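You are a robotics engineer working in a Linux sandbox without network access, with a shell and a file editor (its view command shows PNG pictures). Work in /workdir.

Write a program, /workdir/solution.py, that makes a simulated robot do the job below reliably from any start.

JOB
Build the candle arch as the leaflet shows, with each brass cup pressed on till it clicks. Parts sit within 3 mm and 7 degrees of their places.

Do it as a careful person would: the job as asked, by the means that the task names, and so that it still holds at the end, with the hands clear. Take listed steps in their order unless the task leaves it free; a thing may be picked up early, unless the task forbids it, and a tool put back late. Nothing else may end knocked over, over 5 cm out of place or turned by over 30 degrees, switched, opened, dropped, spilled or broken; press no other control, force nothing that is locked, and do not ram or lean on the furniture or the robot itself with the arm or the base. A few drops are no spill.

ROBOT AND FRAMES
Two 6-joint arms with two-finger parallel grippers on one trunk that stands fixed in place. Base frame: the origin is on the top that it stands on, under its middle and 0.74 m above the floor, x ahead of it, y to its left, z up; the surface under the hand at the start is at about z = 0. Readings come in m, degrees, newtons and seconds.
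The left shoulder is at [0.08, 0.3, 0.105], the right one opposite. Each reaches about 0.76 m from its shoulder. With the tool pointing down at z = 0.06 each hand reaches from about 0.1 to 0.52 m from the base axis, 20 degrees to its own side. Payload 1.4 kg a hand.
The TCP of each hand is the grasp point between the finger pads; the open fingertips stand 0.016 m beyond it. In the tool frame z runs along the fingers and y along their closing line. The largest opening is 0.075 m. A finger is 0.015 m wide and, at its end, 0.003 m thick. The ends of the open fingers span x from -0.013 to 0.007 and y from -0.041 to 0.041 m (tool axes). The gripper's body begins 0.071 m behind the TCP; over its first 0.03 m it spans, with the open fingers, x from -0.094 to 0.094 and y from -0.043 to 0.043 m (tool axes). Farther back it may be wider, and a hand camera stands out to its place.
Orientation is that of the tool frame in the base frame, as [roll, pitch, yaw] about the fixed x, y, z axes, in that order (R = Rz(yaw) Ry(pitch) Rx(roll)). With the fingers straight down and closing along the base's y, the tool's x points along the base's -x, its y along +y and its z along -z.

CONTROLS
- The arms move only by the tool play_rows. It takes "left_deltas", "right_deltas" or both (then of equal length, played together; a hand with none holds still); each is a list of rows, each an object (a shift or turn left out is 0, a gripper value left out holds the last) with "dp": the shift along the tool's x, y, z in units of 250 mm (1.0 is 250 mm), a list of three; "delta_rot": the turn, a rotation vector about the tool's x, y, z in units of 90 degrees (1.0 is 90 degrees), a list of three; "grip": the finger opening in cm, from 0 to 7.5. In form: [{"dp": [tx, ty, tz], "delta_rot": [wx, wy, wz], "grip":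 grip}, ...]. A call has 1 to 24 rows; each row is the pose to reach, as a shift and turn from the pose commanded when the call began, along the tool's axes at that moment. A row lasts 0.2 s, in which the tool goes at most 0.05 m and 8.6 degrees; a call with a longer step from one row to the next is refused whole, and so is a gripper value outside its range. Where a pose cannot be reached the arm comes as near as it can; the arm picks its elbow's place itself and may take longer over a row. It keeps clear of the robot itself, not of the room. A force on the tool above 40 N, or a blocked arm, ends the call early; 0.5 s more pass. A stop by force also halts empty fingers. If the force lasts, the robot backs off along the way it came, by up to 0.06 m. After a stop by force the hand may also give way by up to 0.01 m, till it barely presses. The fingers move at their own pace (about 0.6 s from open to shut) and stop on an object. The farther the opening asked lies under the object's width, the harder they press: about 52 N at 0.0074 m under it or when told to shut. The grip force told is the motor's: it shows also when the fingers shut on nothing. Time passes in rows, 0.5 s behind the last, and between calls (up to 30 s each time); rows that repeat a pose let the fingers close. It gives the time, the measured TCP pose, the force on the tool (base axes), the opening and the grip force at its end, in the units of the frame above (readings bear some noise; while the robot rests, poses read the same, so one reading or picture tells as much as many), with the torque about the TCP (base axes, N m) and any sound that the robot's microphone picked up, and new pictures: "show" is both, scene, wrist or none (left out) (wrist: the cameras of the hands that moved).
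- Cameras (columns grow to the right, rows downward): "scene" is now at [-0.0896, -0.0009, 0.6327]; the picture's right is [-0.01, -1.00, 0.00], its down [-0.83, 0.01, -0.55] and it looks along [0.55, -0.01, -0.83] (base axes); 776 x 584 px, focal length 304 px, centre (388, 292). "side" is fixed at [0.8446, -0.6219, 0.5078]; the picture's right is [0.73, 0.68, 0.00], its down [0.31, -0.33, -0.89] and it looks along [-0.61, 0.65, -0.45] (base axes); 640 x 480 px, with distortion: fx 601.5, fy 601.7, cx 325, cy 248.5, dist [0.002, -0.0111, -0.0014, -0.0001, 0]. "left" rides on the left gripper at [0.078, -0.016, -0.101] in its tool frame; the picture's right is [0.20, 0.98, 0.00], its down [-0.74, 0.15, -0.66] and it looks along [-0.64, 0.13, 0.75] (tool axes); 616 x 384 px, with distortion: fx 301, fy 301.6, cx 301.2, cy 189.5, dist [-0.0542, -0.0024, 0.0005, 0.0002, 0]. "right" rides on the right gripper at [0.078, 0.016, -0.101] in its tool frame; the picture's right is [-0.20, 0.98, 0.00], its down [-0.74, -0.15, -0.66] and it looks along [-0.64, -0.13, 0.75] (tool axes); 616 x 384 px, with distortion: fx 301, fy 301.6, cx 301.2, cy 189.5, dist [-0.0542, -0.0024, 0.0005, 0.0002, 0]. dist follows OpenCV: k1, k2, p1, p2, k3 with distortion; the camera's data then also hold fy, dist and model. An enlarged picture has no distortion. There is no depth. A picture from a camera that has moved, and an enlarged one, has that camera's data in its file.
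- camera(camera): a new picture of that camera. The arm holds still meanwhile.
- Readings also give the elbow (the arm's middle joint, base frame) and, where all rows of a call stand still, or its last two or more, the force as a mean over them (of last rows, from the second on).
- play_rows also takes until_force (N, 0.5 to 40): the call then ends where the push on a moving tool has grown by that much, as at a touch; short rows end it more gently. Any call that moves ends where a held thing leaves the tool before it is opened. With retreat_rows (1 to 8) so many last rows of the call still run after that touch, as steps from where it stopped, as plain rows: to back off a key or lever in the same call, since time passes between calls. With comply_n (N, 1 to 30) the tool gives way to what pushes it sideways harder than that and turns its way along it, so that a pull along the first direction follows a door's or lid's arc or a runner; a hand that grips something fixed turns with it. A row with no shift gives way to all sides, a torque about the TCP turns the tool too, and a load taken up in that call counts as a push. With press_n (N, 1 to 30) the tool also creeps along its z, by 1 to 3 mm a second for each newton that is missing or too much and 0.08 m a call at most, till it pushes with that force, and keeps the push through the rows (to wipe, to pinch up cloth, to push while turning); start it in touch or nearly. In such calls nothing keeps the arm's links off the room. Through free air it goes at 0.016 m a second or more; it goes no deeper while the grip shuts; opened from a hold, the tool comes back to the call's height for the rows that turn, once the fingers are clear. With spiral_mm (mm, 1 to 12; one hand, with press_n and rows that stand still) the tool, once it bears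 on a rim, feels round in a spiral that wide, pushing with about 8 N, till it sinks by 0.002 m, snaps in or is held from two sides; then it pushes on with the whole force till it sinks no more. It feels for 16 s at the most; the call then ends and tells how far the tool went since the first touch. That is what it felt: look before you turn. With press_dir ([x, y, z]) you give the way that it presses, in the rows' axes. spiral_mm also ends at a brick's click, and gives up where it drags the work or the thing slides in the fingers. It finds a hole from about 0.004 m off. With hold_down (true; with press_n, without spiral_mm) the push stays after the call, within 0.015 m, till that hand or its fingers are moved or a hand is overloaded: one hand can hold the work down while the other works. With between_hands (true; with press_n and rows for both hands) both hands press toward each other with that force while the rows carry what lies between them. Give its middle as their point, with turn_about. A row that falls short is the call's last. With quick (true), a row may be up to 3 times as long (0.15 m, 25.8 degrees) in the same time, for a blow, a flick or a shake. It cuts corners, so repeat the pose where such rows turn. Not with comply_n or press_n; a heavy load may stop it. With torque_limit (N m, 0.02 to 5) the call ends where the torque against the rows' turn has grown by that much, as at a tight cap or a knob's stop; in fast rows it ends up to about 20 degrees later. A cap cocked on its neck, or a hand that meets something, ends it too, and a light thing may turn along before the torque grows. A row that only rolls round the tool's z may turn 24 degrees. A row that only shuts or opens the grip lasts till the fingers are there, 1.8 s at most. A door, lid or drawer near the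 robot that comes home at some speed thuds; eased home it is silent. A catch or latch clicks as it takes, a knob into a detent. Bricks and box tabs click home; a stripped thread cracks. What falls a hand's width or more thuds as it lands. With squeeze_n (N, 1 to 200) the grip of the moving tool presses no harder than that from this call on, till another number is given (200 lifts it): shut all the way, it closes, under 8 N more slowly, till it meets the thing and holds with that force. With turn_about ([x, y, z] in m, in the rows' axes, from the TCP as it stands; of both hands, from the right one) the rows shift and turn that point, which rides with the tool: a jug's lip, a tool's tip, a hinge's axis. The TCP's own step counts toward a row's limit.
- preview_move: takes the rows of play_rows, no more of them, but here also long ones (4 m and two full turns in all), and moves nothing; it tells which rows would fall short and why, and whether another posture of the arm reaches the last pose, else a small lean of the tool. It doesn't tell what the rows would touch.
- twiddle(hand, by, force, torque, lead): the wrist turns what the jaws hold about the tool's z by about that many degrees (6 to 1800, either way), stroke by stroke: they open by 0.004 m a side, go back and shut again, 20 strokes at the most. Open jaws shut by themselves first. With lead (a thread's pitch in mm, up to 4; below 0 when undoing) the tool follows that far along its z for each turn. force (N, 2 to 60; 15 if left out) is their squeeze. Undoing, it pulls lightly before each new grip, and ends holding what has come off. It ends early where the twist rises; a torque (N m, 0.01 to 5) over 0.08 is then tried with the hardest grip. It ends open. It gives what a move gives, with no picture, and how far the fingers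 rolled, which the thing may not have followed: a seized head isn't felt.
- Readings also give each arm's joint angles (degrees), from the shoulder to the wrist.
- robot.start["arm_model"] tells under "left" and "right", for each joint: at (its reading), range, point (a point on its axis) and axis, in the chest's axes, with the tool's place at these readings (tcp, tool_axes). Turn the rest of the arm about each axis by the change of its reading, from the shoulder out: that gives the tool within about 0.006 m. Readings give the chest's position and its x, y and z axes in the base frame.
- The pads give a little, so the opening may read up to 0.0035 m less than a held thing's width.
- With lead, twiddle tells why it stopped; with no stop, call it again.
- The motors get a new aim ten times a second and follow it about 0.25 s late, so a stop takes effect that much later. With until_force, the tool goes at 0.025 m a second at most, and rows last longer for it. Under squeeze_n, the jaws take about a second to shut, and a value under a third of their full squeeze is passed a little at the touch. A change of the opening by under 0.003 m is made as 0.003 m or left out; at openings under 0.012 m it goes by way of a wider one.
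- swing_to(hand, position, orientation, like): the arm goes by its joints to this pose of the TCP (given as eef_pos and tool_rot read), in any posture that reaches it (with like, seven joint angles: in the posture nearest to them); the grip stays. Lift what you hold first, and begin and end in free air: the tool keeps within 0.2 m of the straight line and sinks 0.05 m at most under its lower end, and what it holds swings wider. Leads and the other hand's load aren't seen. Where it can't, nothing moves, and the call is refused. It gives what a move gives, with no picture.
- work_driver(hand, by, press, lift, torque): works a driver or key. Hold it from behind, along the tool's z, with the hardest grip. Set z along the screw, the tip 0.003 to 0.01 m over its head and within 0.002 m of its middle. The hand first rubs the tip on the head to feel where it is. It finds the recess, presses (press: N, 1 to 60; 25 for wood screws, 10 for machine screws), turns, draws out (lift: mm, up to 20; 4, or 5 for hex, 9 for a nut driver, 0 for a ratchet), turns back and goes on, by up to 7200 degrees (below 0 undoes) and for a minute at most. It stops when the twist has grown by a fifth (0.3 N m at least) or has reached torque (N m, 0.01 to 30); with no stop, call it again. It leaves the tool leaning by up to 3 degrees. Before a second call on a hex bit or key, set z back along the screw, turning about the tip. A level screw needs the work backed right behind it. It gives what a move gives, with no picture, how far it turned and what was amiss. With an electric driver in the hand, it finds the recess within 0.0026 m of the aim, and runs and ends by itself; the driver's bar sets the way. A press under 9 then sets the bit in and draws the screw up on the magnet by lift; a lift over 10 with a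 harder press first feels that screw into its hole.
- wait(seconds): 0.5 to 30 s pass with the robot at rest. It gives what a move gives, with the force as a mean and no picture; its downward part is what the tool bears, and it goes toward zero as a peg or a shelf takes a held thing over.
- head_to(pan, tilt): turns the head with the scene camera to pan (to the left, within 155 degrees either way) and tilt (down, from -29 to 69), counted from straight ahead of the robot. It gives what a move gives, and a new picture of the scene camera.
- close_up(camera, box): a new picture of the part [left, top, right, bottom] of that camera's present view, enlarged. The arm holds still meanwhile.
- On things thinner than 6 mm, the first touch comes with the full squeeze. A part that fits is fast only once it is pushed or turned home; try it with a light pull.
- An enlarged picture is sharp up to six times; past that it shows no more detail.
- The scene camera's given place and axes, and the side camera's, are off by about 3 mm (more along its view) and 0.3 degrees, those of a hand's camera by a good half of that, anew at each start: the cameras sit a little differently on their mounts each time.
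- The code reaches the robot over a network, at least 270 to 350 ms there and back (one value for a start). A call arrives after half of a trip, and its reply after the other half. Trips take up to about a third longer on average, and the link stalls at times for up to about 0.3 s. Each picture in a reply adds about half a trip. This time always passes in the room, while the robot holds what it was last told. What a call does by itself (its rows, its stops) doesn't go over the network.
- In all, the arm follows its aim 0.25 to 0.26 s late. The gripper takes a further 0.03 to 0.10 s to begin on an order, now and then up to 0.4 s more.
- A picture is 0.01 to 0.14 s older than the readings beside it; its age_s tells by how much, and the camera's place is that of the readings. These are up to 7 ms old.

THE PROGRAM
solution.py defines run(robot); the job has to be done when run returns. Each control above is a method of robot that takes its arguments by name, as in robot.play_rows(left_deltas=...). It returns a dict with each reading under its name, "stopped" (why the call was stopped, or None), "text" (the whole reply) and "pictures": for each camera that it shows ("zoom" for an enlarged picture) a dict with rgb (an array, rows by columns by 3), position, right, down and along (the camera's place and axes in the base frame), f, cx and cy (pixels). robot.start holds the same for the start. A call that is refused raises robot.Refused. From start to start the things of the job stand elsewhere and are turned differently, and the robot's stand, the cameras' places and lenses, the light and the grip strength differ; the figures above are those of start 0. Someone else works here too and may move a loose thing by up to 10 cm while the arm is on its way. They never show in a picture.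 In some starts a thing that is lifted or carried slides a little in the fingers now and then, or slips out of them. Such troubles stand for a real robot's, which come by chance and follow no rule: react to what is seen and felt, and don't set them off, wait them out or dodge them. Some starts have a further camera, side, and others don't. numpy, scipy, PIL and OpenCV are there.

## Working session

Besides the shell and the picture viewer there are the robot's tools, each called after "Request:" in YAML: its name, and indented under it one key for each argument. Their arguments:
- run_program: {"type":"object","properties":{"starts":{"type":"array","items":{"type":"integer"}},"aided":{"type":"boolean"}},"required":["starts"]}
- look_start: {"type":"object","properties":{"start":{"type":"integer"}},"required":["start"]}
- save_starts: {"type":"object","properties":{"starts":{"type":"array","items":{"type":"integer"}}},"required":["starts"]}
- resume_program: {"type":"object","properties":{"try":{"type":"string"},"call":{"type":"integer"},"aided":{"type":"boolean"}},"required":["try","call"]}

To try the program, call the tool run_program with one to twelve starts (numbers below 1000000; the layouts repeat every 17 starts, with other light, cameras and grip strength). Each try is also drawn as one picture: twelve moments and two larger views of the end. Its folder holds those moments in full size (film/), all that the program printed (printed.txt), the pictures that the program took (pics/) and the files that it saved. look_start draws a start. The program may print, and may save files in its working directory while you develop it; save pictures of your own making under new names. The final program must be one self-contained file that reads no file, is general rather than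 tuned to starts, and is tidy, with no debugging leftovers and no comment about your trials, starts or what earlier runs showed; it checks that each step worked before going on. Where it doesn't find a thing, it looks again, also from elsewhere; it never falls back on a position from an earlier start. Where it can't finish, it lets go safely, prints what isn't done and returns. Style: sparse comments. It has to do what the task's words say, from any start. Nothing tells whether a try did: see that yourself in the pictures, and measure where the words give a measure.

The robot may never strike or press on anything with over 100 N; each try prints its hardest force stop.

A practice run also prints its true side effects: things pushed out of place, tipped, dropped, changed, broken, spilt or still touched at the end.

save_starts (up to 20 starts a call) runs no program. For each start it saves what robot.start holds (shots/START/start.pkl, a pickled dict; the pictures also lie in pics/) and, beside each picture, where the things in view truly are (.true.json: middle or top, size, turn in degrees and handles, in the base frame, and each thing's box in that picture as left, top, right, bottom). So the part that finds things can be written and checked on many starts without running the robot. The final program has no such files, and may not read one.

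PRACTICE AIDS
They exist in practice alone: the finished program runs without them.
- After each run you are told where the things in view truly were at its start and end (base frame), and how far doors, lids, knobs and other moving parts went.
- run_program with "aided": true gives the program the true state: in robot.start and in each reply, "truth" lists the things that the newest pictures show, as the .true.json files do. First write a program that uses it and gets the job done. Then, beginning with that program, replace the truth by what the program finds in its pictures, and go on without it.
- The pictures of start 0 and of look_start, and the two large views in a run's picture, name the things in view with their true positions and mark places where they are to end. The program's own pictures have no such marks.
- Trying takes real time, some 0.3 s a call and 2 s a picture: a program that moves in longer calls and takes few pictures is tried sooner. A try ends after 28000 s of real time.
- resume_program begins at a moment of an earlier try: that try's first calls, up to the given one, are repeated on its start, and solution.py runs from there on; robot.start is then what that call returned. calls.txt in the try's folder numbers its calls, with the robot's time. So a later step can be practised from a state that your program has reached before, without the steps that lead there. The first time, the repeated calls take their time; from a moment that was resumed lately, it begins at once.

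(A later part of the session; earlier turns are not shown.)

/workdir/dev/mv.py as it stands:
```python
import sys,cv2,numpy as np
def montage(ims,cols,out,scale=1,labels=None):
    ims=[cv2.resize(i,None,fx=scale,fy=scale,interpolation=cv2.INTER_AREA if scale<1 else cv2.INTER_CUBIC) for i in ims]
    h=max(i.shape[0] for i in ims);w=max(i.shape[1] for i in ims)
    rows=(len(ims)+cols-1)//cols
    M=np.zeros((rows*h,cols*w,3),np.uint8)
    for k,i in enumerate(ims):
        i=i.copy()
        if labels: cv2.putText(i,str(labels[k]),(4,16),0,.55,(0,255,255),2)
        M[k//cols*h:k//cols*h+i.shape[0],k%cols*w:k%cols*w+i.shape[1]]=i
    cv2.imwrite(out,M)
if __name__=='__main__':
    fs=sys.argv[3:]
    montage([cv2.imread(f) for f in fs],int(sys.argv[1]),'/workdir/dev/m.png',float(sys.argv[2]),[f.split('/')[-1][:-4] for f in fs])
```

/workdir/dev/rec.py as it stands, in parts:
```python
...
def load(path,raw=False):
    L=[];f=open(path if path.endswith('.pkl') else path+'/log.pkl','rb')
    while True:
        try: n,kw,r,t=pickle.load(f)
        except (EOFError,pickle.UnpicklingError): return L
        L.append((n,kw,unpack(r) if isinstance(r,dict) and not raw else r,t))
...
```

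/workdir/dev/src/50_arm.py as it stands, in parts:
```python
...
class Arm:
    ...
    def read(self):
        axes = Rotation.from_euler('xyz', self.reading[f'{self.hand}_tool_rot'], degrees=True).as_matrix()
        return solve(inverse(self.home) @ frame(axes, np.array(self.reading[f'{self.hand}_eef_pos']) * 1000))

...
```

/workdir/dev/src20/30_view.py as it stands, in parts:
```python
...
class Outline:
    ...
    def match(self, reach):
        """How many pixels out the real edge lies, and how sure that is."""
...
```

```bash
cd /workdir; grep -h -A1 "above" runs/021_start13[89]/dbg.txt runs/021_start14[39]/dbg.txt runs/021_start150/dbg.txt | grep -v "^--" | cut -c1-120 | head -150
```

```text
c63   above [ 0.3 -0.2 18.7] [0.8 1.6 0.1]
c64   entered [ 0.6 -0.3 10.2] [-0.3 -0.1  0.8]
c90   above [-0.1  0.1 18.9] [-0.2 -1.8 -0.5]
c91   entered [-1.  -0.7  9.2] [ 0.9 -1.   0.9]
c119   above [ 0.4  0.4 19.8] [-0.9 -0.1  1. ]
c120   entered [-0.4  0.2 10.2] [0.5 0.2 0.4]
c147   above [ 0.3  0.1 20. ] [ 0.8 -1.7 -0.7]
c148   entered [-0.1 -0.9  7.9] [ 0.1 -1.   0.6]
c190   above [ 0.2 -0.1 20.1] [-0.7  0.5  0.8]
c191   entered [ 1.6 -0.2 13.1] [-0.3 -0.7  0.5]
c198   above [-0.3 -0.4 19.4] [0.  0.  0.1]
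c199   entered [ 1.4 -0.5 11.4] [-0.4  0.5  1.7]
c223   above [-0.1 -0.7 19.5] [ 0.5 -1.4 -0.3]
c224   entered [-0.2 -1.2  9.5] [0.1 0.1 0.2]
c248   above [-0.1 -0.5 20.3] [-0.3 -0.1  1.2]
c249   entered [ 0.3 -0.7  9.4] [1.  1.  0.4]
c273   above [-0.  -0.4 20. ] [ 0.5 -2.4  0.6]
c274   entered [-0.5  0.1  8.1] [ 0.9 -1.7  0.5]
c301   above [0.4 0.3 8. ] [ 0.  -0.1 -1. ]
c306   near 0.61 [ 1.   0.3  0.8  0.5 -1.3  0. ] far 0.61 [ 1.1 -0.3  1.  -2.6 -1.3  0. ]
c337   above [0.7 0.1 8.7] [ 0.4  0.1 -0.1]
c342   near 0.64 [ 1.6 -0.7  0.7 -0.2 -0.7  0. ] far 0.66 [ 1.9 -0.7  0.5 -0.2 -1.   0. ]
c373   above [0.4 0.6 8.6] [ 0.9  1.  -0.1]
c378   near 0.65 [ 0.7 -0.3  1.8  0.  -1.   0. ] far 0.65 [ 0.8 -0.3  1.9 -0.  -1.3  0. ]
c410   above [0.6 0.1 9.4] [-0.1  0.7  0.4]
c415   near 0.64 [ 0.8 -0.8  2.3 -0.7 -1.6  0. ] far 0.62 [ 0.8 -1.   2.5 -1.4 -1.8  0. ]
c444   above [-0.  -0.2  8.3] [1.  1.3 0.7]
c449   near 0.57 [ 1.2 -0.7  1.1 -0.8 -0.   0. ] far 0.41 [-0.2 -1.7 -2.8  0.1 13.2  0. ]
c480   above [ 0.3  0.1 19.8] [0.  0.9 1. ]
c481   entered [-0.7 -0.3 10.7] [0.3 1.3 0.3]
c505   above [ 0.4 -0.7 20.6] [0.8 0.  0.4]
c506   entered [ 1.4 -0.7  9.2] [0.6 1.4 0.3]
c528   above [ 0.4  0.3 19.6] [ 0.4 -0.8 -0.5]
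c529   entered [-1.4  0.4 10. ] [0.2 0.7 0.5]
c552   above [ 0.3 -0.7 20.9] [0.3 0.3 1.2]
c553   entered [-0.3 -0.5  9.3] [ 0.2 -0.5  1. ]
c578   above [-1.  -0.2 20.8] [ 0.3  0.3 -2. ]
c579   entered [-1.1 -1.1 10.3] [-0.6  0.7 -0.1]
c65   above [-0.1  0.3 19.2] [-0.3  1.9 -0.8]
c66   entered [-0.5 -0.1 10. ] [0.  1.2 1.2]
c88   above [ 0.4 -0.1 18.5] [ 1.1 -0.5  0.4]
c89   entered [0.9 0.2 8.7] [-0.4 -0.9 -0.7]
c61   above [ 0.2 -0.7 18.9] [-1.7  0.5 -0.4]
c62   entered [ 0.9 -0.8  9.2] [0.1 0.4 0.6]
c87   above [ 0.1  0.6 19.3] [ 1.  -0.2  0.1]
c88   entered [-0.3 -0.   8.2] [ 1.6 -0.1 -0.1]
c111   above [-0.3 -0.4 19.7] [1.1 0.3 0.6]
c112   entered [0.2 0.  8.5] [ 0.5 -0.6  0.6]
c136   above [ 0.1  0.  19.1] [ 0.5 -0.3 -0.2]
c137   entered [-0.   0.4 10.1] [-0.5 -0.2  1.2]
c159   above [-0.3  0.3 20.3] [-1.3  1.  -1. ]
c160   entered [0.3 0.2 9.2] [ 0.9 -0.7  0.5]
c185   above [-0.   1.3 20.4] [-0.2  0.3  0.7]
c186   entered [ 0.1 -0.   9.5] [ 0.  -0.4  1. ]
c211   above [ 0.4 -0.5 19.8] [0.  0.3 0. ]
c212   entered [0.2 0.3 9.4] [-0.7  0.3  1.1]
c234   above [-0.4  0.3 18.7] [ 2.2 -1.4  0.4]
c235   entered [ 0.6  0.5 10.8] [ 0.  -0.3  0.7]
c259   above [0.2 0.5 9.5] [ 1.4 -1.  -0.1]
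c264   near 0.67 [ 0.6 -0.5  0.2  0.5 -1.8  0. ] far 0.66 [ 0.8 -0.5  0.1  0.4 -2.1  0. ]
c296   above [-0.5 -0.1  7.6] [-1.9 -2.6 -1. ]
c301   near 0.65 [ 1.1  0.2 -0.5  0.3 -2.2  0. ] far 0.66 [ 1.4  0.3 -0.7  0.3 -2.6  0. ]
c336   above [ 0.4 -0.   8.8] [ 0.7  0.2 -0.5]
c341   near 0.7 [ 0.6  0.4  1.4  0.4 -1.6  0. ] far 0.71 [ 0.7  0.5  1.5  0.6 -2.1  0. ]
c374   above [0.2 0.2 8.2] [-1.4  1.6 -0.9]
c379   near 0.72 [ 0.3  0.3  1.5 -0.8 -2.1  0. ] far 0.72 [ 0.4  0.3  1.6 -0.9 -2.5  0. ]
c409   above [ 0.4 -0.1  7.7] [ 1.1 -1.5  0.5]
c414   near 0.61 [ 0.9  0.1  0.7 -0.3 -0.8  0. ] far 0.64 [ 1.   0.2  0.7 -0.1 -1.3  0. ]
c443   above [-0.2  0.1 19.7] [-0.9  0.2 -0.7]
c444   entered [-0.5 -0.2 10.8] [ 0.  -0.3 -0.2]
c470   above [-0.9  0.8 21.7] [-1.9 -0.8 -0.8]
c471   entered [ 0.8 -1.5  8.3] [ 0.5  0.  -0.5]
c497   above [-0.1 -0.3 19.4] [ 0.9 -1.8  0.3]
c498   entered [ 0.4 -0.6  9.7] [ 1.3 -0.3  0.4]
c526   above [ 0.7 -0.1 19.7] [1.2 1.4 0.4]
c527   entered [ 0.4 -0.3  8.1] [0.6 2.1 0.8]
c552   above [-0.5  0.1 20.2] [0.9 2.5 1.3]
c553   entered [-0.6 -0.5  7.8] [1.3 2.8 1.3]
c68   above [-0.3 -0.4 18.7] [-0.5  0.  -0.7]
c69   entered [ 0.3 -0.3  9.4] [-0.9 -0.1  0.8]
c92   above [-0.6 -0.2 19.7] [ 0.3 -1.  -0.1]
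c93   entered [-0.1  0.4  9.2] [ 1.2 -0.2  1.5]
c119   above [ 1.   0.5 19.6] [ 0.6 -1.6  0.5]
c120   entered [ 0.3 -0.5  7.6] [ 1.1 -1.4  0.6]
c147   above [-0.3  0.5 19.3] [ 1.  -0.5  0.4]
c148   entered [ 0.4 -0.5 10.4] [0.1 0.1 1.4]
c170   above [ 0.5  0.1 20.3] [-1.   0.7 -0.6]
c171   entered [-0.3  0.  10.4] [-0.1  0.1  1.2]
c197   above [-1.   0.4 20.4] [0.5 1.3 0.2]
c198   entered [-0.4 -0.3  9.1] [-0.1 -0.6  1. ]
c225   above [ 0.   0.4 19.4] [-0.6  1.   0. ]
c226   entered [ 2.   1.4 12.7] [-0.8  0.9 -0.8]
c234   above [ 0.7  1.5 20.8] [-0.6  0.1 -1.3]
c235   entered [ 2.   0.5 13.7] [-0.4  0.7 -0.3]
c242   above [ 1.8  1.4 19.4] [-0.4  0.1  0.8]
c243   entered [ 3.3  3.7 15.4] [ 0.  -0.2 -0.9]
c249   above [-2.3 -2.4 18.7] [-0.5 -0.1 -0.2]
c250   entered [-0.5 -0.6 12.5] [ 0.4 -1.1  1.5]
c258   above [-1.5  1.6 18.9] [-1.2  0.9  1.3]
c259   entered [ 0.5  5.1 13.9] [-0.6 -0.3  1.4]
c266   above [ 1.7 -2.  18.9] [ 1.2 -1.2  0.3]
c267   entered [ 3.6  0.3 13.6] [0.  0.2 2.3]
c312   above [ 0.5 -0.1 20.3] [-0.4  1.1 -0.8]
c313   entered [-0.   0.2  9.7] [ 1.3 -1.7  0.9]
c335   above [ 0.4 -0.1 18.5] [ 1.4 -2.   0. ]
c336   entered [1.  0.2 9.7] [-0.4  0.8 -0.5]
c361   above [0.6 0.6 8.2] [-0.2 -0.7 -0.9]
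c366   near 0.67 [ 1.4  1.   0.4  0.4 -1.4  0. ] far 0.68 [ 1.7  1.1  0.2  0.6 -1.7  0. ]
c408   above [-1.4  0.5  8.7] [-0.2 -0.6 -1.3]
c413   near 0.04 [-0.7 -0.1 -0.6  0.1 -1.8  0. ] far 0.05 [ 0.4  0.5  2.4  1.6 -7.2  0. ]
c58   above [-0.4  0.3 19.8] [0.1 0.5 0.3]
c59   entered [ 0.   0.3 10.1] [ 0.6 -0.6  0.3]
c81   above [-0.5  0.4 18.8] [ 1.3 -0.9  0.5]
c82   entered [0.2 0.4 7.6] [ 0.6 -0.8  0.2]
c104   above [ 0.1  0.1 19.8] [-0.6  0.5 -0.5]
c105   entered [ 0.4 -0.2 15. ] [-0.7 -0.6  0.1]
c110   above [ 0.1 -0.5 20.5] [ 0.8 -1.3  0.6]
c111   entered [ 0.4 -0.2 14.8] [-1.7  1.2 -0.2]
c118   above [ 2.9 -0.2 19.9] [-0.3  1.  -0.5]
c119   entered [ 3.  -1.1 16.9] [0.3 0.2 0.4]
c125   above [-2.2  0.1 20.1] [-0.3  0.9 -0.6]
c126   entered [-1.4 -0.6  8.8] [0.7 0.6 0.5]
c149   above [-0.4 -0.1 18.5] [-1.  -1.   0.4]
c150   entered [-1.2  0.3 15.5] [ 1.5 -0.5  1.5]
c155   above [-0.4 -0.4 19.7] [ 0.6 -0.4  1.1]
c156   entered [0.4 0.2 8.8] [-0.1 -0.1  1.6]
c178   above [ 0.4 -0.4 19.6] [-1.   0.4 -0.2]
c179   entered [0.7 0.2 9. ] [ 2.  -0.8  0.2]
c200   above [ 0.4  0.  19.5] [ 0.8 -0.4 -0.6]
c201   entered [ 0.9 -0.1 10.1] [-0.8  0.6  1.4]
c274   above [-0.1  0.3 19.8] [-0.8 -0.6 -0.5]
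c275   entered [ 0.1  1.1 15.9] [ 0.6 -0.8  0.9]
c282   above [-0.1  0.1 18.8] [-0.5 -1.2  0. ]
c283   entered [ 0.1 -0.4 14.1] [-1.2 -1.6 -0.1]
c291   above [ 1.   1.4 18.2] [-0.5  1.9  0. ]
c292   entered [ 3.6  5.4 14.8] [-0.7 -0.2  2.8]
c299   above [-0.8 -1.6 20.6] [0.8 1.2 0.2]
c300   entered [-1.  -0.8 10.9] [ 0.3 -0.6  0.7]
c325   above [ 0.5 -0.4 19.4] [1.5 0.5 0.4]
c326   entered [ 0.3 -0.5  8.8] [ 0.1 -0.6 -0.5]
c350   above [ 0.2 -0.5  7.7] [0.5 0.9 0.1]
c355   near 0.64 [ 0.6  1.2  0.9  2.1 -0.5  0. ] far 0.68 [ 1.2  2.4  0.   2.6 -0.6  0. ]
c413   above [ 0.3 -0.6  8.1] [ 0.8 -1.2  0.5]
c418   near 0.14 [-0.1  0.1 -0.7  0.1 -0.7  0. ] far 0.14 [ 0.6  0.1  0.6  0.5 -4.7  0. ]
c669   above [-0.7 -0.1 19.2] [-0.5 -0.8 -0.7]
c670   entered [-1.1 -1.   9.8] [-0.1 -0.2  1.7]
```

```bash
cd /workdir; cat dev/jolts.py dev/footjumps.py; ls runs | tr '\n' ' '; du -sh runs; df -h /workdir | tail -1
```

```text
from tools import *
# a jolt: a wooden part seated in the foot moves >2.5 mm while the hand holds a cup or nothing
for run in sorted(sum([glob.glob(f'../runs/{a}*') for a in sys.argv[1:]],[])):
    try: L=load(run,raw=True)
    except Exception as e: continue
    last=None;snaps=[];ev=[]
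    for i,(n,k,r,t) in enumerate(L):
        if not isinstance(r,dict): continue
        if 'snap' in r.get('heard','') or 'click' in r.get('heard',''): snaps.append(i)
        T=r.get('truth',[]);F=[x for x in T if 'foot' in x['name']]
        if not F: continue
        P=shift(*np.array(F[0]['centre'])*1000)@turn(Z,F[0]['yaw']*DEG)
        C=np.array([point(inverse(P),*np.array(x['centre'])*1000) for x in T if 'column' in x['name']]).reshape(-1,3)
        seated=sum(any(norm(c[:2]-h)<2.5 and min(abs(c[2]-z) for z in(25,37,50))<2.5 for c in C) for h in HOLES)
        if last is not None and n=='play_rows' and len(C)>=last[1] and seated<last[0]:
            h='left' if 'left_deltas' in k else 'right'
            ev.append(f"   c{i} seated {last[0]}->{seated} snaps before {len(snaps)} gap {r[h+'_finger_gap']} rows {len(k[h+'_deltas'])} uf {k.get('until_force')} F {r[h+'_wrist_force']} {(r.get('stopped') or '')[:90]} {r.get('heard','')}")
        last=seated,len(C)
    print(run[8:],len(L),'snaps',snaps);print(*ev[:4],sep='\n') if ev else 0
from tools import *
for run in sorted(sum([glob.glob(f'../runs/{a}*') for a in sys.argv[1:]],[])):
    try: L=load(run,raw=True)
    except Exception as e: continue
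    last=None
    for i,(n,k,r,t) in enumerate(L):
        if not isinstance(r,dict): continue
        F=[x for x in r.get('truth',[]) if 'foot' in x['name']]
        if not F: continue
        c=np.array(F[0]['centre'])*1000
        if last is not None and norm(c-last[0])>2.5:
            h='left' if 'left_deltas' in k else 'right'
            print(run[8:],i,n,(c-last[0]).round(),'in foot',((c-last[0])@turn(Z,last[1]*DEG)[:3,:3]).round(),'yaw',F[0]['yaw']-last[1],'tilt',F[0]['tilt'],'gap',r.get(h+'_finger_gap'),(r.get('stopped') or '')[:90],r.get('heard',''))
        last=c,F[0]['yaw']
002_start0 003_start0 004_start4 004_start5 004_start8 005_start4 006_start4 007_start5 008_start0 008_start2 009_start0 010_start0 010_start1 010_start10 010_start11 010_start13 010_start14 010_start16 010_start2 010_start3 010_start6 010_start7 010_start9 011_start5 012_start5 013_start102 013_start103 013_start104 013_start105 013_start106 013_start108 013_start109 013_start110 013_start112 013_start113 013_start115 013_start117 014_start102 015_start102 016_start102 017_start102 018_start0 019_start120 019_start132 020_start120 020_start132 021_start136 021_start137 021_start138 021_start139 021_start142 021_start143 021_start145 021_start146 021_start148 021_start149 021_start150 021_start152 4.1G	runs
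/dev/vda        252G  7.5G   74G  10% /
```

```bash
cd /workdir; awk '{n=substr($1,2)+0; if(n>=200&&n<=315)print}' runs/021_start149/dbg.txt | cut -c1-260
```

```text
c204   near 0.88 [ 1.  -0.3 -0.3  0.1 -0.2  0. ] far 0.88 [ 1.1 -0.3 -0.4  0.1 -0.2  0. ]
c204     [fit c204] true-est [-0.3 -0.1  0.1] tilt 0 est 0
c204   left [0.91, 0.84] 0.72 [ 0.5 -0.1 -0.1  0.1 -0.2  0. ] foot [ 0.2 -0.2]
c204   lengths [44, 123, 26]
c204 plan medium column left 161 cost 45.6 direct
c204     travel left 15 [ 7. 31.] 7.0 6.9
c208   near 0.85 [-0.7 -0.5  0.9  0.3 -0.2  0.1] far 0.85 [-0.9 -0.5  1.2  0.1 -0.3 -0. ]
c208     [fit c208] true-est [-0.2 -0.1 -0.5] tilt 90 est 90
c208 seize medium column [494.3 443.   11.5] moved [-0.4 -0.2  0.3] share [0.85, 0.82] q [ 38.  57. -44.  79. -33. -34.] open 6.0
c214   gap 20.6 miss [0.2 0.1 1.4] force [0.4 2.8 3.9]
c219   near 0.78 [-0.1  0.2 -1.   0.   0.8  0. ] far 0.77 [-0.1  0.2 -1.   0.   0.8  0. ]
c219     [fit c219] true-est [ 0.4  0.4 -0.6] tilt 1 est 1
c219 aim medium column share [[0.73, 0.94], [0.0, 0.77], [0.0, 0.77]] hold [-1.1  0.2 -0.9  0.1  0.8  0. ] foot [-0.5 -1. ] at [-5.5 -3.3 41.6] q [-48.   6.  35. -17. -12.   3.]
c223   near 0.81 [ 1.6  0.1 -0.1 -0.1 -0.   0. ] far 0.82 [ 1.7  0.1 -0.1 -0.1 -0.   0. ]
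c223     [fit c223] true-est [-0.2 -0.7  1.8] tilt 0 est 0
c223 aim medium column share [[0.72, 0.93], [0.0, 0.78], [0.0, 0.78]] hold [ 1.5  0.1  0.4 -0.  -0.3  0. ] foot [-0.2  0.3] at [ 1.6  0.9 22.2] q [-49.   9.  37. -23. -12.   2.]
c225   above [ 0.   0.4 19.4] [-0.6  1.   0. ]
c226   entered [ 2.   1.4 12.7] [-0.8  0.9 -0.8]
c230   near 0.83 [ 0.1 -0.1 -0.5 -0.3  0.8  0. ] far 0.82 [ 0.1 -0.1 -0.6 -0.3  0.8  0. ]
c230     [fit c230] true-est [ 0.1 -0.3  1.1] tilt 0 est 0
c230 aim medium column share [[0.71, 0.93], [0.2, 0.77], [0.2, 0.77]] hold [-0.5 -0.  -0.2  0.   0.3  0. ] foot [ 0.5 -0.9] at [-0.6 -0.3 25.9] q [-49.   9.  37. -22. -11.   2.]
c234   above [ 0.7  1.5 20.8] [-0.6  0.1 -1.3]
c235   entered [ 2.   0.5 13.7] [-0.4  0.7 -0.3]
c239   near 0.85 [ 0.5 -0.1 -0.2 -0.2  0.5  0. ] far 0.85 [ 0.5 -0.1 -0.3 -0.2  0.5  0. ]
c239     [fit c239] true-est [-0.1 -0.6  0.2] tilt 0 est 0
c239 aim medium column share [[0.8, 0.94], [0.2, 0.79], [0.2, 0.79]] hold [-0.1 -0.  -0.  -0.   0.1  0. ] foot [-0.1 -0.4] at [-0.7  0.2 25.8] q [-49.   9.  37. -22. -11.   2.]
c242   above [ 1.8  1.4 19.4] [-0.4  0.1  0.8]
c243   entered [ 3.3  3.7 15.4] [ 0.  -0.2 -0.9]
c247   near 0.85 [ 0.8 -0.2 -0.4 -0.1  0.5  0. ] far 0.85 [ 0.8 -0.2 -0.4 -0.1  0.5  0. ]
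c247     [fit c247] true-est [ 0.4 -0.5  1. ] tilt 0 est 1
c247 aim medium column share [[0.76, 0.94], [0.0, 0.77], [0.0, 0.77]] hold [ 0.1 -0.  -0.  -0.1  0.2  0. ] foot [ 0.5 -0.5] at [ 0.2 -1.4 25. ] q [-49.   9.  37. -22. -11.   2.]
c249   above [-2.3 -2.4 18.7] [-0.5 -0.1 -0.2]
c250   entered [-0.5 -0.6 12.5] [ 0.4 -1.1  1.5]
c255   near 0.79 [ 1.3  0.  -0.7 -0.1  0.3  0. ] far 0.79 [ 1.3  0.  -0.7 -0.1  0.3  0. ]
c255     [fit c255] true-est [-0.  -0.2  1.6] tilt 0 est 0
c255 aim medium column share [[0.76, 0.94], [0.0, 0.77], [0.0, 0.77]] hold [ 0.4  0.1  0.3  0.1 -0.1  0. ] foot [-0.   0.1] at [-0.6  0.5 24.4] q [-49.   9.  37. -23. -11.   2.]
c258   above [-1.5  1.6 18.9] [-1.2  0.9  1.3]
c259   entered [ 0.5  5.1 13.9] [-0.6 -0.3  1.4]
c263   near 0.81 [ 0.1 -0.  -0.2 -0.6  0.3  0. ] far 0.81 [ 0.1 -0.  -0.2 -0.6  0.4  0. ]
c263     [fit c263] true-est [-0.6 -0.5  1.9] tilt 1 est 1
c263 aim medium column share [[0.76, 0.94], [0.0, 0.74], [0.0, 0.74]] hold [ 0.2  0.1  0.2 -0.  -0.3  0. ] foot [-0.4 -0.5] at [-1.2  2.4 25.1] q [-49.   9.  37. -24. -11.   2.]
c266   above [ 1.7 -2.  18.9] [ 1.2 -1.2  0.3]
c267   entered [ 3.6  0.3 13.6] [0.  0.2 2.3]
c268 Trying again, since the medium column does not go in.
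c276 fixture foot [2.86 0.53 2.85]
c276 fixture wood tray [2.15 2.15 1.07 0.58 0.67]
c276 fixture candle tray [2.76 2.76 0.92]
c276 fixture leaflet 1.56
c276 fixture basket 1.2
c276 plan medium column left 0 cost 7.3 relay
c280   near 0.64 [-0.8 -0.4 -0.6  0.6 -0.1  0. ] far 0.64 [-0.9 -0.5 -0.6  0.7 -0.   0. ]
c280     [fit c280] true-est [-0.  -1.5  0.8] tilt 0 est 0
c282 put down [-5.  -2.3 -1.6 -0.6  0.  -0.4] [ 150. -140.    0.] 0 [0.3 0.8 1.9]
c287   near 0.66 [-2.5 -3.1 -0.7 -0.5 -1.8  0. ] far 0.65 [-2.4 -3.5 -0.6 -1.3 -2.5  0. ]
c287     [fit c287] true-est [ 2.4 -2.   1.1] tilt 0 est 1
c287   left [0.74, 0.91] 0.71 [-1.8 -1.  -1.1 -0.2 -0.5  0. ] foot [-0.1  0. ]
c293 fixture foot [2.84 0.5  2.85]
c293 fixture wood tray [2.14 2.14 1.07 0.57 0.67]
c293 fixture candle tray [2.78 2.78 0.88]
c293 fixture leaflet 1.59
c293 fixture basket 1.21
c293 review tall column [335. 299.  60.] [(0.91, 88)]
c293 review candle [ 408. -232.   50.] [(0.75, 50), (0.76, 50)]
c293 review candle [ 410. -280.   50.] [(0.7, 50)]
c293 review candle [ 412. -328.   50.] [(0.76, 50)]
c293 review candle [ 414. -376.   50.] [(0.73, 50)]
c293 review candle [ 417. -424.   50.] [(0.74, 50)]
c293 review cup [ 238. -231.   22.] [(0.69, 115), (0.72, 116)]
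c293 review cup [ 334. -256.   23.] [(0.64, 108), (0.64, 108)]
c293 review cup [ 239. -323.   22.] [(0.67, 116)]
c293 review cup [ 370. -378.   23.] [(0.66, 106)]
c293 review cup [ 159. -319.   14.] [(0.65, 121)]
c293 review star [326. -22.  43.] [(0.74, 70)]
c293 review heart [346.  66.  38.] [(0.82, 68)]
c293 review heart [ 307. -111.   38.] [(0.89, 70)]
c293 review short column [395.  85.  39.] [(0.78, 57)]
c293 review short column [ 342. -149.   39.] [(0.76, 67), (0.79, 66)]
c293 review medium column [382.  27.  51.] [(0.81, 80)]
c293 review medium column [ 145. -142.   38.] [(0.93, 91), (0.93, 90)]
c293 search: missing [] looks at []
c293 plan medium column left 52 cost 0.8 direct
c297   near 0.83 [-0.3 -1.2  0.3  0.1  0.8  0. ] far 0.83 [-0.4 -1.1  0.6 -0.   0.8  0. ]
c297     [fit c297] true-est [-0.4 -0.3  1. ] tilt 0 est 0
c297 seize medium column [ 145.4 -142.4   38. ] moved [ 0.2 -0.5  0.1] share [0.83, 0.0] q [-80.  21.  -7.  54.   2.  -2.] open 12.0
c302   gap 20.9 miss [ 0.1 -0.3 -1.2] force [ 0.2 -0.1 -0.7]
c306   near 0.78 [ 0.2  0.   1.4 -0.   0.6  0. ] far 0.79 [ 0.2 -0.   1.4  0.1  0.6  0. ]
c306     [fit c306] true-est [ 0.1 -0.1  0.3] tilt 0 est 1
c306 aim medium column share [[0.66, 0.89], [0.87, 0.81], [0.87, 0.81]] hold [ 0.1 -0.   1.5  0.1  0.6  0. ] foot [ 0.4 -0.1] at [-1.1 -3.  44.8] q [-53.  38. -33.  63.   2.  -3.]
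c310   near 0.79 [ 0.1  0.  -0.   0.1 -0.   0. ] far 0.79 [ 0.1  0.  -0.   0.1 -0.   0. ]
c310     [fit c310] true-est [0.2 0.5 0.8] tilt 0 est 0
c310 aim medium column share [[0.66, 0.9], [0.82, 0.84], [0.82, 0.84]] hold [ 0.1  0.  -0.   0.1  0.   0. ] foot [-0.   0.4] at [-0.3 -0.  23.2] q [-53.  38. -27.  57.   2.  -3.]
c312   above [ 0.5 -0.1 20.3] [-0.4  1.1 -0.8]
c313   entered [-0.   0.2  9.7] [ 1.3 -1.7  0.9]
c314   down [ 0.7 -0.3 -0.7] [-0.8  2.5 -0.8]
```

```bash
cd /workdir; awk '{n=substr($1,2)+0; if((n>=86&&n<=160)||(n>=255&&n<=305))print}' runs/021_start150/dbg.txt | cut -c1-260
```

```text
c88   near 0.95 [ 0.1  0.3 -0.9 -0.2  1.7  0.8] far 0.9 [ 0.1  0.1 -2.2 -0.7  2.5  1. ]
c88     [fit c88] true-est [-0.3 -0.4  2.4] tilt 0 est 2
c88   left [0.92, 0.94] 0.0 [-0.1  0.3 -0.4 -0.2  1.7  0.8] foot [0.2 0.6]
c88 plan heart left 57 cost 4.6 direct
c91   near 0.52 [-0.   0.   0.5 -0.2  0.1  0.7] far 0.08 [-0.6  6.4  0.  -0.5 -0.   1. ]
c91     [fit c91] true-est [ 0.6  1.9 -0.5] tilt 0 est 0
c91 seize heart [274.4 423.9  34.5] moved [ 0.2 -0.2  0.5] share [0.39, 0.76] q [  8. -15.  38.  60.  35. -80.] open 12.0
c95   gap 10.7 miss [ 0.1 -0.1  0.3] force [ 1.  -0.6 -0.5]
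c99   near 0.74 [ 0.6 -0.   0.5 -0.   1.4 -0. ] far 0.74 [ 1.   0.   0.5 -0.1  2.3 -0.1]
c99     [fit c99] true-est [-0.5  0.6  0.2] tilt 1 est 2
c99 aim heart share [[0.6, 0.89], [0.96, 0.93], [0.96, 0.93]] hold [0.3 0.  0.5 0.  1.1 0. ] foot [ 0.1 -0.5] at [-0.5  3.5 41.8] q [-37.   2.  23.  31.  14. -23.]
c102   near 0.83 [ 0.5 -0.   0.1 -0.1  1.1 -0.2] far 0.84 [ 1.3  0.   0.1 -0.2  3.  -0.3]
c102     [fit c102] true-est [-0.1  1.  -0.4] tilt 1 est 1
c102 aim heart share [[0.75, 0.85], [0.96, 0.91], [0.96, 0.91]] hold [ 0.1 -0.   0.3 -0.1  1.1 -0.2] foot [ 0.2 -0.7] at [-1.1 -0.2 24.4] q [-38.   2.  29.  24.  15. -23.]
c104   above [ 0.1  0.1 19.8] [-0.6  0.5 -0.5]
c105   entered [ 0.4 -0.2 15. ] [-0.7 -0.6  0.1]
c109   near 0.81 [ 0.5  0.1  0.   0.1  0.6 -0. ] far 0.8 [ 1.1  0.1 -0.1  0.   1.7 -0.1]
c109     [fit c109] true-est [-0.   0.8 -0.5] tilt 2 est 1
c109 aim heart share [[0.72, 0.84], [0.93, 0.92], [0.93, 0.92]] hold [ 0.3  0.1  0.2  0.   0.7 -0. ] foot [0.4 0.2] at [-0.9 -0.9 24.5] q [-39.   1.  29.  23.  16. -24.]
c110   above [ 0.1 -0.5 20.5] [ 0.8 -1.3  0.6]
c111   entered [ 0.4 -0.2 14.8] [-1.7  1.2 -0.2]
c115   near 0.74 [ 0.5  0.1 -0.  -0.1  0.5 -0.1] far 0.47 [  6.    0.1 -14.2   0.4  -7.3   0.5]
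c115     [fit c115] true-est [-0.2 -0.2 -0.9] tilt 2 est 0
c115 aim heart share [[0.67, 0.83], [0.88, 0.91], [0.88, 0.91]] hold [-0.   0.   0.3 -0.1  0.4 -0. ] foot [-0.3 -0.2] at [ 0.5  0.2 25.9] q [-39.   1.  30.  22.  16. -23.]
c118   above [ 2.9 -0.2 19.9] [-0.3  1.  -0.5]
c119   entered [ 3.  -1.1 16.9] [0.3 0.2 0.4]
c123   near 0.72 [ 0.4  0.1 -0.3 -0.   0.4 -0.1] far 0.69 [ 1.7  0.2 -4.6  0.4 -2.6 -0.4]
c123     [fit c123] true-est [-0.6  0.3 -0.8] tilt 3 est 1
c123 aim heart share [[0.67, 0.83], [0.96, 0.91], [0.96, 0.91]] hold [ 0.1  0.  -0.1 -0.1  0.3 -0. ] foot [0.4 0.4] at [-1.2 -0.7 24.8] q [-39.   1.  30.  22.  17. -24.]
c125   above [-2.2  0.1 20.1] [-0.3  0.9 -0.6]
c126   entered [-1.4 -0.6  8.8] [0.7 0.6 0.5]
c127   down [-1.2 -0.7  3.8] [-0.1  1.3 -0.8]
c128   down [-0.9  0.1  3. ] [ 0.8  0.5 -0.3]
c133   near 0.66 [-0.2 -0.4 -0.1 -0.4 -0.1  0.6] far 0.56 [-0.4 -0.5  5.8 -0.6 -3.8  0.9]
c133     [fit c133] true-est [ 0.2 -0.2  2.1] tilt 0 est 1
c133   left [0.64, 0.0] 0.0 [-0.2 -0.2 -0.1 -0.6 -0.1  0.7] foot [-0.5 -0.2]
c133 plan short column left 46 cost 0.8 direct
c136   near 0.92 [-0.5 -0.2  0.2  0.4 -0.8  0. ] far 0.93 [-0.5 -0.2  0.3  0.5 -1.1  0. ]
c136     [fit c136] true-est [-0.6  0.2  0. ] tilt 0 est 1
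c136 seize short column [369.5 298.   35. ] moved [-0.6 -0.1  0.1] share [0.9, 0.9] q [ 2. 17.  2. 70. -3. -2.] open 12.0
c141   gap 20.5 miss [-0.4  0.  -0.7] force [ 0.1  0.  -0.4]
c145   near 0.77 [-0.4  0.1  0.2 -0.1 -0.7  0. ] far 0.77 [-0.4  0.1  0.2 -0.  -0.7  0. ]
c145     [fit c145] true-est [-0.4  0.3  0.8] tilt 0 est 1
c145 aim short column share [[0.63, 0.88], [0.67, 0.69], [0.67, 0.69]] hold [-0.3  0.2  0.  -0.  -0.7  0. ] foot [-0.2  0.5] at [ 1.5  0.3 43.2] q [-41. -12.  31.  70.  -3. -22.]
c148   near 0.74 [-0.4 -0.2  0.5 -0.1 -0.5  0. ] far 0.74 [-0.4 -0.2  0.6 -0.2 -0.5  0. ]
c148     [fit c148] true-est [ 0.1  0.1 -0.1] tilt 1 est 1
c148 aim short column share [[0.6, 0.83], [0.62, 0.67], [0.62, 0.67]] hold [-0.2 -0.1  0.3 -0.  -0.6  0. ] foot [-0.3  0. ] at [ 1.2 -0.3 25.1] q [-41. -11.  34.  66.  -4. -22.]
c149   above [-0.4 -0.1 18.5] [-1.  -1.   0.4]
c150   entered [-1.2  0.3 15.5] [ 1.5 -0.5  1.5]
c154   near 0.74 [-0.  -0.   0.1 -0.1  0.2  0. ] far 0.74 [-0.  -0.   0.1 -0.1  0.2  0. ]
c154     [fit c154] true-est [ 0.5  0.  -0.1] tilt 1 est 0
c154 aim short column share [[0.6, 0.87], [0.63, 0.64], [0.63, 0.64]] hold [ 0.1  0.  -0.1  0.   0.1  0. ] foot [-0.2  0. ] at [ 0.6 -1.4 25.1] q [-41. -10.  34.  66.  -4. -22.]
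c155   above [-0.4 -0.4 19.7] [ 0.6 -0.4  1.1]
c156   entered [0.4 0.2 8.8] [-0.1 -0.1  1.6]
c157   down [ 0.2  0.6 -0.5] [-1.4  0.7  0.6]
c255   near 0.78 [-0.6  0.2  0.6 -0.1 -0.5 -0.1] far 0.79 [-0.7  0.1  0.8  0.9 -1.  -0. ]
c255     [fit c255] true-est [ 0.8  1.3 -0.8] tilt 90 est 90
c255 seize medium column [249.6   0.2  11.8] moved [-0.3  0.1  0.2] share [0.69, 0.83] q [24. 35.  3. 73. 43. 65.] open 12.0
c262   !! None stopped in row 1 (right hand): the force on the tool passed its limit at 40 N (the readings are from after the stop); the commanded pose is now the measured one
c263   gap 19.2 miss [ 2.2  1.2 -0. ] force [ 1.1 -4.7 12.1]
c267   near 0.76 [ 7.  -0.1 -2.1  0.1 -2.3  0. ] far 0.81 [ 7.9 -0.2 -2.4  0.2 -1.4  0. ]
c267     [fit c267] true-est [ 3.6 -0.6 -1.2] tilt 1 est 2
c267 aim medium column share [[0.76, 0.0], [0.55, 0.87], [0.55, 0.87]] hold [ 6.8 -0.1 -2.1  0.1 -2.5  0. ] foot [0.5 0.3] at [ 0.6  2.2 36.2] q [55. 26. -4. 26. -2.  6.]
c272   near 0.9 [ 2.  -0.2 -0.6  0.3  2.   0. ] far 0.89 [ 2.4 -0.3 -0.7  0.3  2.5  0. ]
c272     [fit c272] true-est [ 1.8  0.  -0.5] tilt 3 est 2
c272 aim medium column share [[0.89, 0.0], [0.53, 0.84], [0.53, 0.84]] hold [ 1.6 -0.2 -0.4  0.3  1.9  0. ] foot [-0.2  0. ] at [-0.  -0.9 22.5] q [55. 27. -5. 27. -1.  6.]
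c274   above [-0.1  0.3 19.8] [-0.8 -0.6 -0.5]
c275   entered [ 0.1  1.1 15.9] [ 0.6 -0.8  0.9]
c279   near 0.83 [ 0.7 -0.1 -0.2 -0.   0.3  0. ] far 0.84 [ 0.9 -0.1 -0.4 -0.1  0.3  0. ]
c279     [fit c279] true-est [ 1.  -0.7 -0.4] tilt 0 est 0
c279 aim medium column share [[0.85, 0.0], [0.52, 0.82], [0.52, 0.82]] hold [ 0.8 -0.1 -0.3 -0.   0.3  0. ] foot [-0.4  0.2] at [ 1.9  0.2 26.4] q [55. 25. -1. 23. -2.  6.]
c282   above [-0.1  0.1 18.8] [-0.5 -1.2  0. ]
c283   entered [ 0.1 -0.4 14.1] [-1.2 -1.6 -0.1]
c287   near 0.83 [ 0.5 -0.  -0.2 -0.2 -0.4  0. ] far 0.82 [ 0.6 -0.  -0.3 -0.2 -0.8  0. ]
c287     [fit c287] true-est [ 0.9 -0.1  0.2] tilt 1 est 1
c287 aim medium column share [[0.83, 0.0], [0.47, 0.83], [0.47, 0.83]] hold [ 0.5 -0.  -0.2 -0.2 -0.6  0. ] foot [-0.  -0.1] at [-0.5  1.7 25.8] q [55. 25. -1. 23. -1.  5.]
c291   above [ 1.   1.4 18.2] [-0.5  1.9  0. ]
c292   entered [ 3.6  5.4 14.8] [-0.7 -0.2  2.8]
c296   near 0.87 [-0.2  0.   0.1 -0.1  0.1  0. ] far 0.87 [-0.2  0.   0.1 -0.1  0.1  0. ]
c296     [fit c296] true-est [ 1.  -1.  -0.5] tilt 1 est 0
c296 aim medium column share [[0.88, 0.0], [0.53, 0.8], [0.53, 0.8]] hold [-0.1  0.   0.1 -0.1  0.1  0. ] foot [-0.1  0.2] at [-0.4 -0.2 24.5] q [55. 26. -2. 24. -1.  6.]
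c299   above [-0.8 -1.6 20.6] [0.8 1.2 0.2]
c300   entered [-1.  -0.8 10.9] [ 0.3 -0.6  0.7]
c301   down [-0.1  0.  -0.2] [-1.  -1.2 -1.2]
```

```bash
cd /workdir/dev; export OMP_NUM_THREADS=1 OPENBLAS_NUM_THREADS=1; cat > ent.py <<'E'
from tools import *
import re
for run in sys.argv[1:]:
    L=load('../runs/'+run,raw=True)
    lines=open(f'../runs/{run}/dbg.txt').read().splitlines()
    for l in lines:
        m=re.match(r'c(\d+)\s+(entered|down) \[(.*?)\]',l)
        if not m: continue
        n=int(m[1]);h=float(m[3].split()[-1]);name,k,r,t=L[n]
        if (m[2]=='entered' and (h>11 or r['stopped'])) or (m[2]=='down' and h>1.5):
            hand='left' if 'left_deltas' in k else 'right'
            print(run,l[:70],len(k[hand+'_deltas']),np.round(r[hand+'_joint angles']),'|',(r['stopped'] or '')[:200])
E
python3 ent.py 021_start138 021_start143 021_start149 021_start150 020_start120
```

```text
021_start138 c92   down [-1.1 -0.7  3.3] [ 0.6 -0.1  0.5] 6 [71. 37.  0. 69. 63. 97. 33.] | stopped in row 5 (left hand): the force on the tool changed by as much as was asked; the commanded pose now lies on the row's line, as far along as the tool got
021_start138 c93   down [-0.8 -0.6  2.7] [-0.7  2.3 -0.3] 3 [71. 37.  0. 69. 63. 97. 33.] | stopped in row 3 (left hand): the force on the tool changed by as much as was asked; the commanded pose now lies on the row's line, as far along as the tool got
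021_start138 c121   down [ 1.1 -1.1  1.8] [0.  2.2 3. ] 6 [ 31. -12.   0. 134.  35. 129.  60.] | stopped in row 5 (right hand): the force on the tool changed by as much as was asked; the commanded pose now lies on the row's line, as far along as the tool got
021_start138 c122   down [ 1.3 -1.2  1.7] [-1.   2.9  3.4] 3 [ 31. -12.   0. 134.  35. 129.  60.] | stopped in row 3 (right hand): the force on the tool changed by as much as was asked; the commanded pose now lies on the row's line, as far along as the tool got
021_start138 c191   entered [ 1.6 -0.2 13.1] [-0.3 -0.7  0.5] 8 [54. 39.  0. 85. -3. 77. -6.] | 
021_start138 c199   entered [ 1.4 -0.5 11.4] [-0.4  0.5  1.7] 7 [54. 39.  0. 85. -3. 77. -6.] | 
021_start143 c528   down [-0.5  0.   1.8] [-2.  -2.4 -0.3] 5 [54. 26.  0. 69. 55. 92.  4.] | stopped in row 5 (right hand): the force on the tool changed by as much as was asked; the commanded pose now lies on the row's line, as far along as the tool got
021_start149 c70   down [ 0.3 -0.8  2.1] [-1.   1.9 -0.7] 6 [ 53.  35.   0.  72.  69.  87. -48.] | stopped in row 6 (left hand): the force on the tool changed by as much as was asked; the commanded pose now lies on the row's line, as far along as the tool got
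021_start149 c71   down [ 0.6 -1.2  1.6] [-1.4  1.9 -0.4] 3 [ 53.  35.   0.  72.  69.  87. -48.] | stopped in row 3 (left hand): the force on the tool changed by as much as was asked; the commanded pose now lies on the row's line, as far along as the tool got
021_start149 c121   down [ 0.1 -0.   2.1] [-0.5  0.   0.4] 5 [ 56.  38.   0.  69.  58.  75. -42.] | stopped in row 5 (left hand): the force on the tool changed by as much as was asked; the commanded pose now lies on the row's line, as far along as the tool got
021_start149 c122   down [ 0.7 -0.5  1.8] [-1.8  2.7 -0.8] 3 [ 57.  38.   0.  69.  58.  75. -42.] | stopped in row 3 (left hand): the force on the tool changed by as much as was asked; the commanded pose now lies on the row's line, as far along as the tool got
021_start149 c226   entered [ 2.   1.4 12.7] [-0.8  0.9 -0.8] 7 [ 49.  11.   0. 129. -27.  79.  -2.] | stopped in row 7 (left hand): the force on the tool changed by as much as was asked; the commanded pose now lies on the row's line, as far along as the tool got
021_start149 c235   entered [ 2.   0.5 13.7] [-0.4  0.7 -0.3] 8 [ 49.  11.   0. 129. -27.  79.  -2.] | stopped in row 8 (left hand): the force on the tool changed by as much as was asked; the commanded pose now lies on the row's line, as far along as the tool got
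021_start149 c243   entered [ 3.3  3.7 15.4] [ 0.  -0.2 -0.9] 7 [ 49.  11.   0. 128. -26.  79.  -2.] | stopped in row 6 (left hand): the force on the tool changed by as much as was asked; the commanded pose now lies on the row's line, as far along as the tool got
021_start149 c250   entered [-0.5 -0.6 12.5] [ 0.4 -1.1  1.5] 7 [ 49.  11.   0. 130. -28.  79.  -2.] | 
021_start149 c259   entered [ 0.5  5.1 13.9] [-0.6 -0.3  1.4] 7 [ 48.  11.   0. 129. -28.  79.  -2.] | 
021_start149 c267   entered [ 3.6  0.3 13.6] [0.  0.2 2.3] 7 [ 49.  11.   0. 129. -28.  80.  -2.] | 
021_start150 c105   entered [ 0.4 -0.2 15. ] [-0.7 -0.6  0.1] 8 [ 39.   2.   0. 121.  21. 106.  24.] | stopped in row 7 (left hand): the force on the tool changed by as much as was asked; the commanded pose now lies on the row's line, as far along as the tool got
021_start150 c111   entered [ 0.4 -0.2 14.8] [-1.7  1.2 -0.2] 8 [ 39.   2.   0. 122.  20. 106.  24.] | stopped in row 6 (left hand): the force on the tool changed by as much as was asked; the commanded pose now lies on the row's line, as far along as the tool got
021_start150 c119   entered [ 3.  -1.1 16.9] [0.3 0.2 0.4] 8 [ 39.   2.   0. 121.  19. 107.  24.] | stopped in row 5 (left hand): the force on the tool changed by as much as was asked; the commanded pose now lies on the row's line, as far along as the tool got
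021_start150 c127   down [-1.2 -0.7  3.8] [-0.1  1.3 -0.8] 6 [ 39.   2.   0. 124.  16. 107.  24.] | stopped in row 5 (left hand): the force on the tool changed by as much as was asked; the commanded pose now lies on the row's line, as far along as the tool got
021_start150 c128   down [-0.9  0.1  3. ] [ 0.8  0.5 -0.3] 4 [ 39.   2.   0. 124.  16. 107.  23.] | stopped in row 3 (left hand): the force on the tool changed by as much as was asked; the commanded pose now lies on the row's line, as far along as the tool got
021_start150 c150   entered [-1.2  0.3 15.5] [ 1.5 -0.5  1.5] 7 [ 41. -10.   0. 126.  64.  86.  22.] | stopped in row 5 (left hand): the force on the tool changed by as much as was asked; the commanded pose now lies on the row's line, as far along as the tool got
021_start150 c275   entered [ 0.1  1.1 15.9] [ 0.6 -0.8  0.9] 8 [55. 26.  0. 91. 20. 92.  6.] | stopped in row 6 (right hand): the force on the tool changed by as much as was asked; the commanded pose now lies on the row's line, as far along as the tool got
021_start150 c283   entered [ 0.1 -0.4 14.1] [-1.2 -1.6 -0.1] 7 [55. 26.  0. 91. 20. 92.  5.] | stopped in row 6 (right hand): the force on the tool changed by as much as was asked; the commanded pose now lies on the row's line, as far along as the tool got
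021_start150 c292   entered [ 3.6  5.4 14.8] [-0.7 -0.2  2.8] 7 [55. 26.  0. 90. 20. 91.  6.] | 
020_start120 c69   down [-0.6 -0.3  1.8] [-2.4  2.6 -1. ] 6 [ 56.  32.   0.  77.  57.  79. -33.] | stopped in row 6 (left hand): the force on the tool changed by as much as was asked; the commanded pose now lies on the row's line, as far along as the tool got
020_start120 c70   down [-0.6 -0.6  1.6] [-1.1  1.8 -0.6] 3 [ 56.  32.   0.  77.  57.  79. -33.] | stopped in row 3 (left hand): the force on the tool changed by as much as was asked; the commanded pose now lies on the row's line, as far along as the tool got
020_start120 c122   down [ 0.4 -0.7  2.4] [-0.5  0.6  0. ] 6 [ 61.  45.   0.  55.  58.  77. -27.] | stopped in row 6 (left hand): the force on the tool changed by as much as was asked; the commanded pose now lies on the row's line, as far along as the tool got
020_start120 c123   down [ 1.  -0.7  2.4] [-2.4  2.3 -0.9] 3 [ 62.  45.   0.  55.  58.  77. -27.] | stopped in row 3 (left hand): the force on the tool changed by as much as was asked; the commanded pose now lies on the row's line, as far along as the tool got
020_start120 c144   entered [-0.5  0.9 15.2] [-1.7  1.3 -1.2] 7 [41. 26.  0. 84. 61. 90.  2.] | stopped in row 6 (left hand): the force on the tool changed by as much as was asked; the commanded pose now lies on the row's line, as far along as the tool got
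020_start120 c175   entered [ 0.8  0.2 11.6] [ 0.2 -1.1  0.7] 8 [ 63.  39.   0.  70.  32. 102.  20.] | stopped in row 8 (left hand): the force on the tool changed by as much as was asked; the commanded pose now lies on the row's line, as far along as the tool got
020_start120 c248   entered [-1.7 -0.6 14.6] [ 0.8 -2.3  1.8] 8 [53. 28.  0. 74. 52. 90.  3.] | stopped in row 7 (left hand): the force on the tool changed by as much as was asked; the commanded pose now lies on the row's line, as far along as the tool got
020_start120 c540   down [-0.6 -0.4  1.7] [-1.1 -0.9 -1.5] 6 [32.  1.  0. 98. 60. 92. -2.] | stopped in row 6 (right hand): the force on the tool changed by as much as was asked; the commanded pose now lies on the row's line, as far along as the tool got
```

```bash
cd /workdir; grep -H "Trying again" runs/0{12,13,19,20,21}_*/dbg.txt runs/012*/printed.txt 2>/dev/null | cut -c1-210 | awk -F: '{c[$1]++; if(c[$1]<=5)print}'; grep -l -i "slip" runs/*/printed.txt runs/*/calls.txt runs/*/*.txt 2>/dev/null | sort -u | head; ls runs/021_start150
```

```text
runs/020_start132/dbg.txt:c102 Trying again, since the star does not go in.
runs/020_start132/dbg.txt:c393 Trying again, since the cup is not where it was.
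runs/020_start132/dbg.txt:c473 Trying again, since the fingers missed the cup.
runs/020_start132/dbg.txt:c547 Trying again, since the cup does not sit right.
runs/020_start132/dbg.txt:c577 Trying again, since the right arm was stopped: stopped in row 3 (right hand): the force on the tool passed its limit at 57 N (the readings are from after the stop); the commanded 
runs/021_start139/dbg.txt:c95 Trying again, since the heart does not sit right.
runs/021_start139/dbg.txt:c141 Trying again, since the left hand does not get to its place.
runs/021_start139/dbg.txt:c174 Trying again, since the fingers missed the heart.
runs/021_start139/dbg.txt:c218 Trying again, since there is no way to bring a heart to its place.
runs/021_start139/dbg.txt:c287 Trying again, since the heart left the fingers.
runs/021_start149/dbg.txt:c268 Trying again, since the medium column does not go in.
runs/021_start149/dbg.txt:c413 Trying again, since the cup did not stay where it was put.
runs/021_start149/dbg.txt:c524 Trying again, since the foot is not where it was.
runs/021_start149/dbg.txt:c612 Trying again, since the medium column left the fingers.
runs/021_start149/dbg.txt:c691 Trying again, since the medium column did not stay where it was put.
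runs/021_start150/dbg.txt:c218 Trying again, since the medium column left the fingers.
runs/021_start150/dbg.txt:c379 Trying again, since the fingers missed the cup.
runs/021_start150/dbg.txt:c418 Trying again, since the cup did not stay where it was put.
runs/021_start150/dbg.txt:c539 Trying again, since the fingers met something on the way to the star.
runs/021_start150/dbg.txt:c612 Trying again, since the left hand does not get to its place.
calls.txt
dbg.txt
film
film.png
fit_c102.jpg
fit_c109.jpg
fit_c115.jpg
fit_c123.jpg
fit_c133.jpg
fit_c136.jpg
fit_c145.jpg
fit_c148.jpg
fit_c154.jpg
fit_c162.jpg
fit_c165.jpg
fit_c173.jpg
fit_c177.jpg
fit_c185.jpg
fit_c188.jpg
fit_c196.jpg
fit_c199.jpg
fit_c207.jpg
fit_c210.jpg
fit_c234.jpg
fit_c242.jpg
fit_c249.jpg
fit_c255.jpg
fit_c267.jpg
fit_c272.jpg
fit_c279.jpg
fit_c287.jpg
fit_c296.jpg
fit_c306.jpg
fit_c311.jpg
fit_c319.jpg
fit_c322.jpg
fit_c332.jpg
fit_c337.jpg
fit_c345.jpg
fit_c348.jpg
fit_c355.jpg
fit_c361.jpg
fit_c374.jpg
fit_c398.jpg
fit_c407.jpg
fit_c410.jpg
fit_c418.jpg
fit_c46.jpg
fit_c536.jpg
fit_c54.jpg
fit_c57.jpg
fit_c606.jpg
fit_c65.jpg
fit_c654.jpg
fit_c665.jpg
fit_c668.jpg
fit_c676.jpg
fit_c679.jpg
fit_c68.jpg
fit_c688.jpg
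fit_c76.jpg
fit_c765.jpg
fit_c79.jpg
fit_c832.jpg
fit_c88.jpg
fit_c905.jpg
fit_c91.jpg
fit_c947.jpg
fit_c99.jpg
log.pkl
pics
printed.txt
solution.py
st
```

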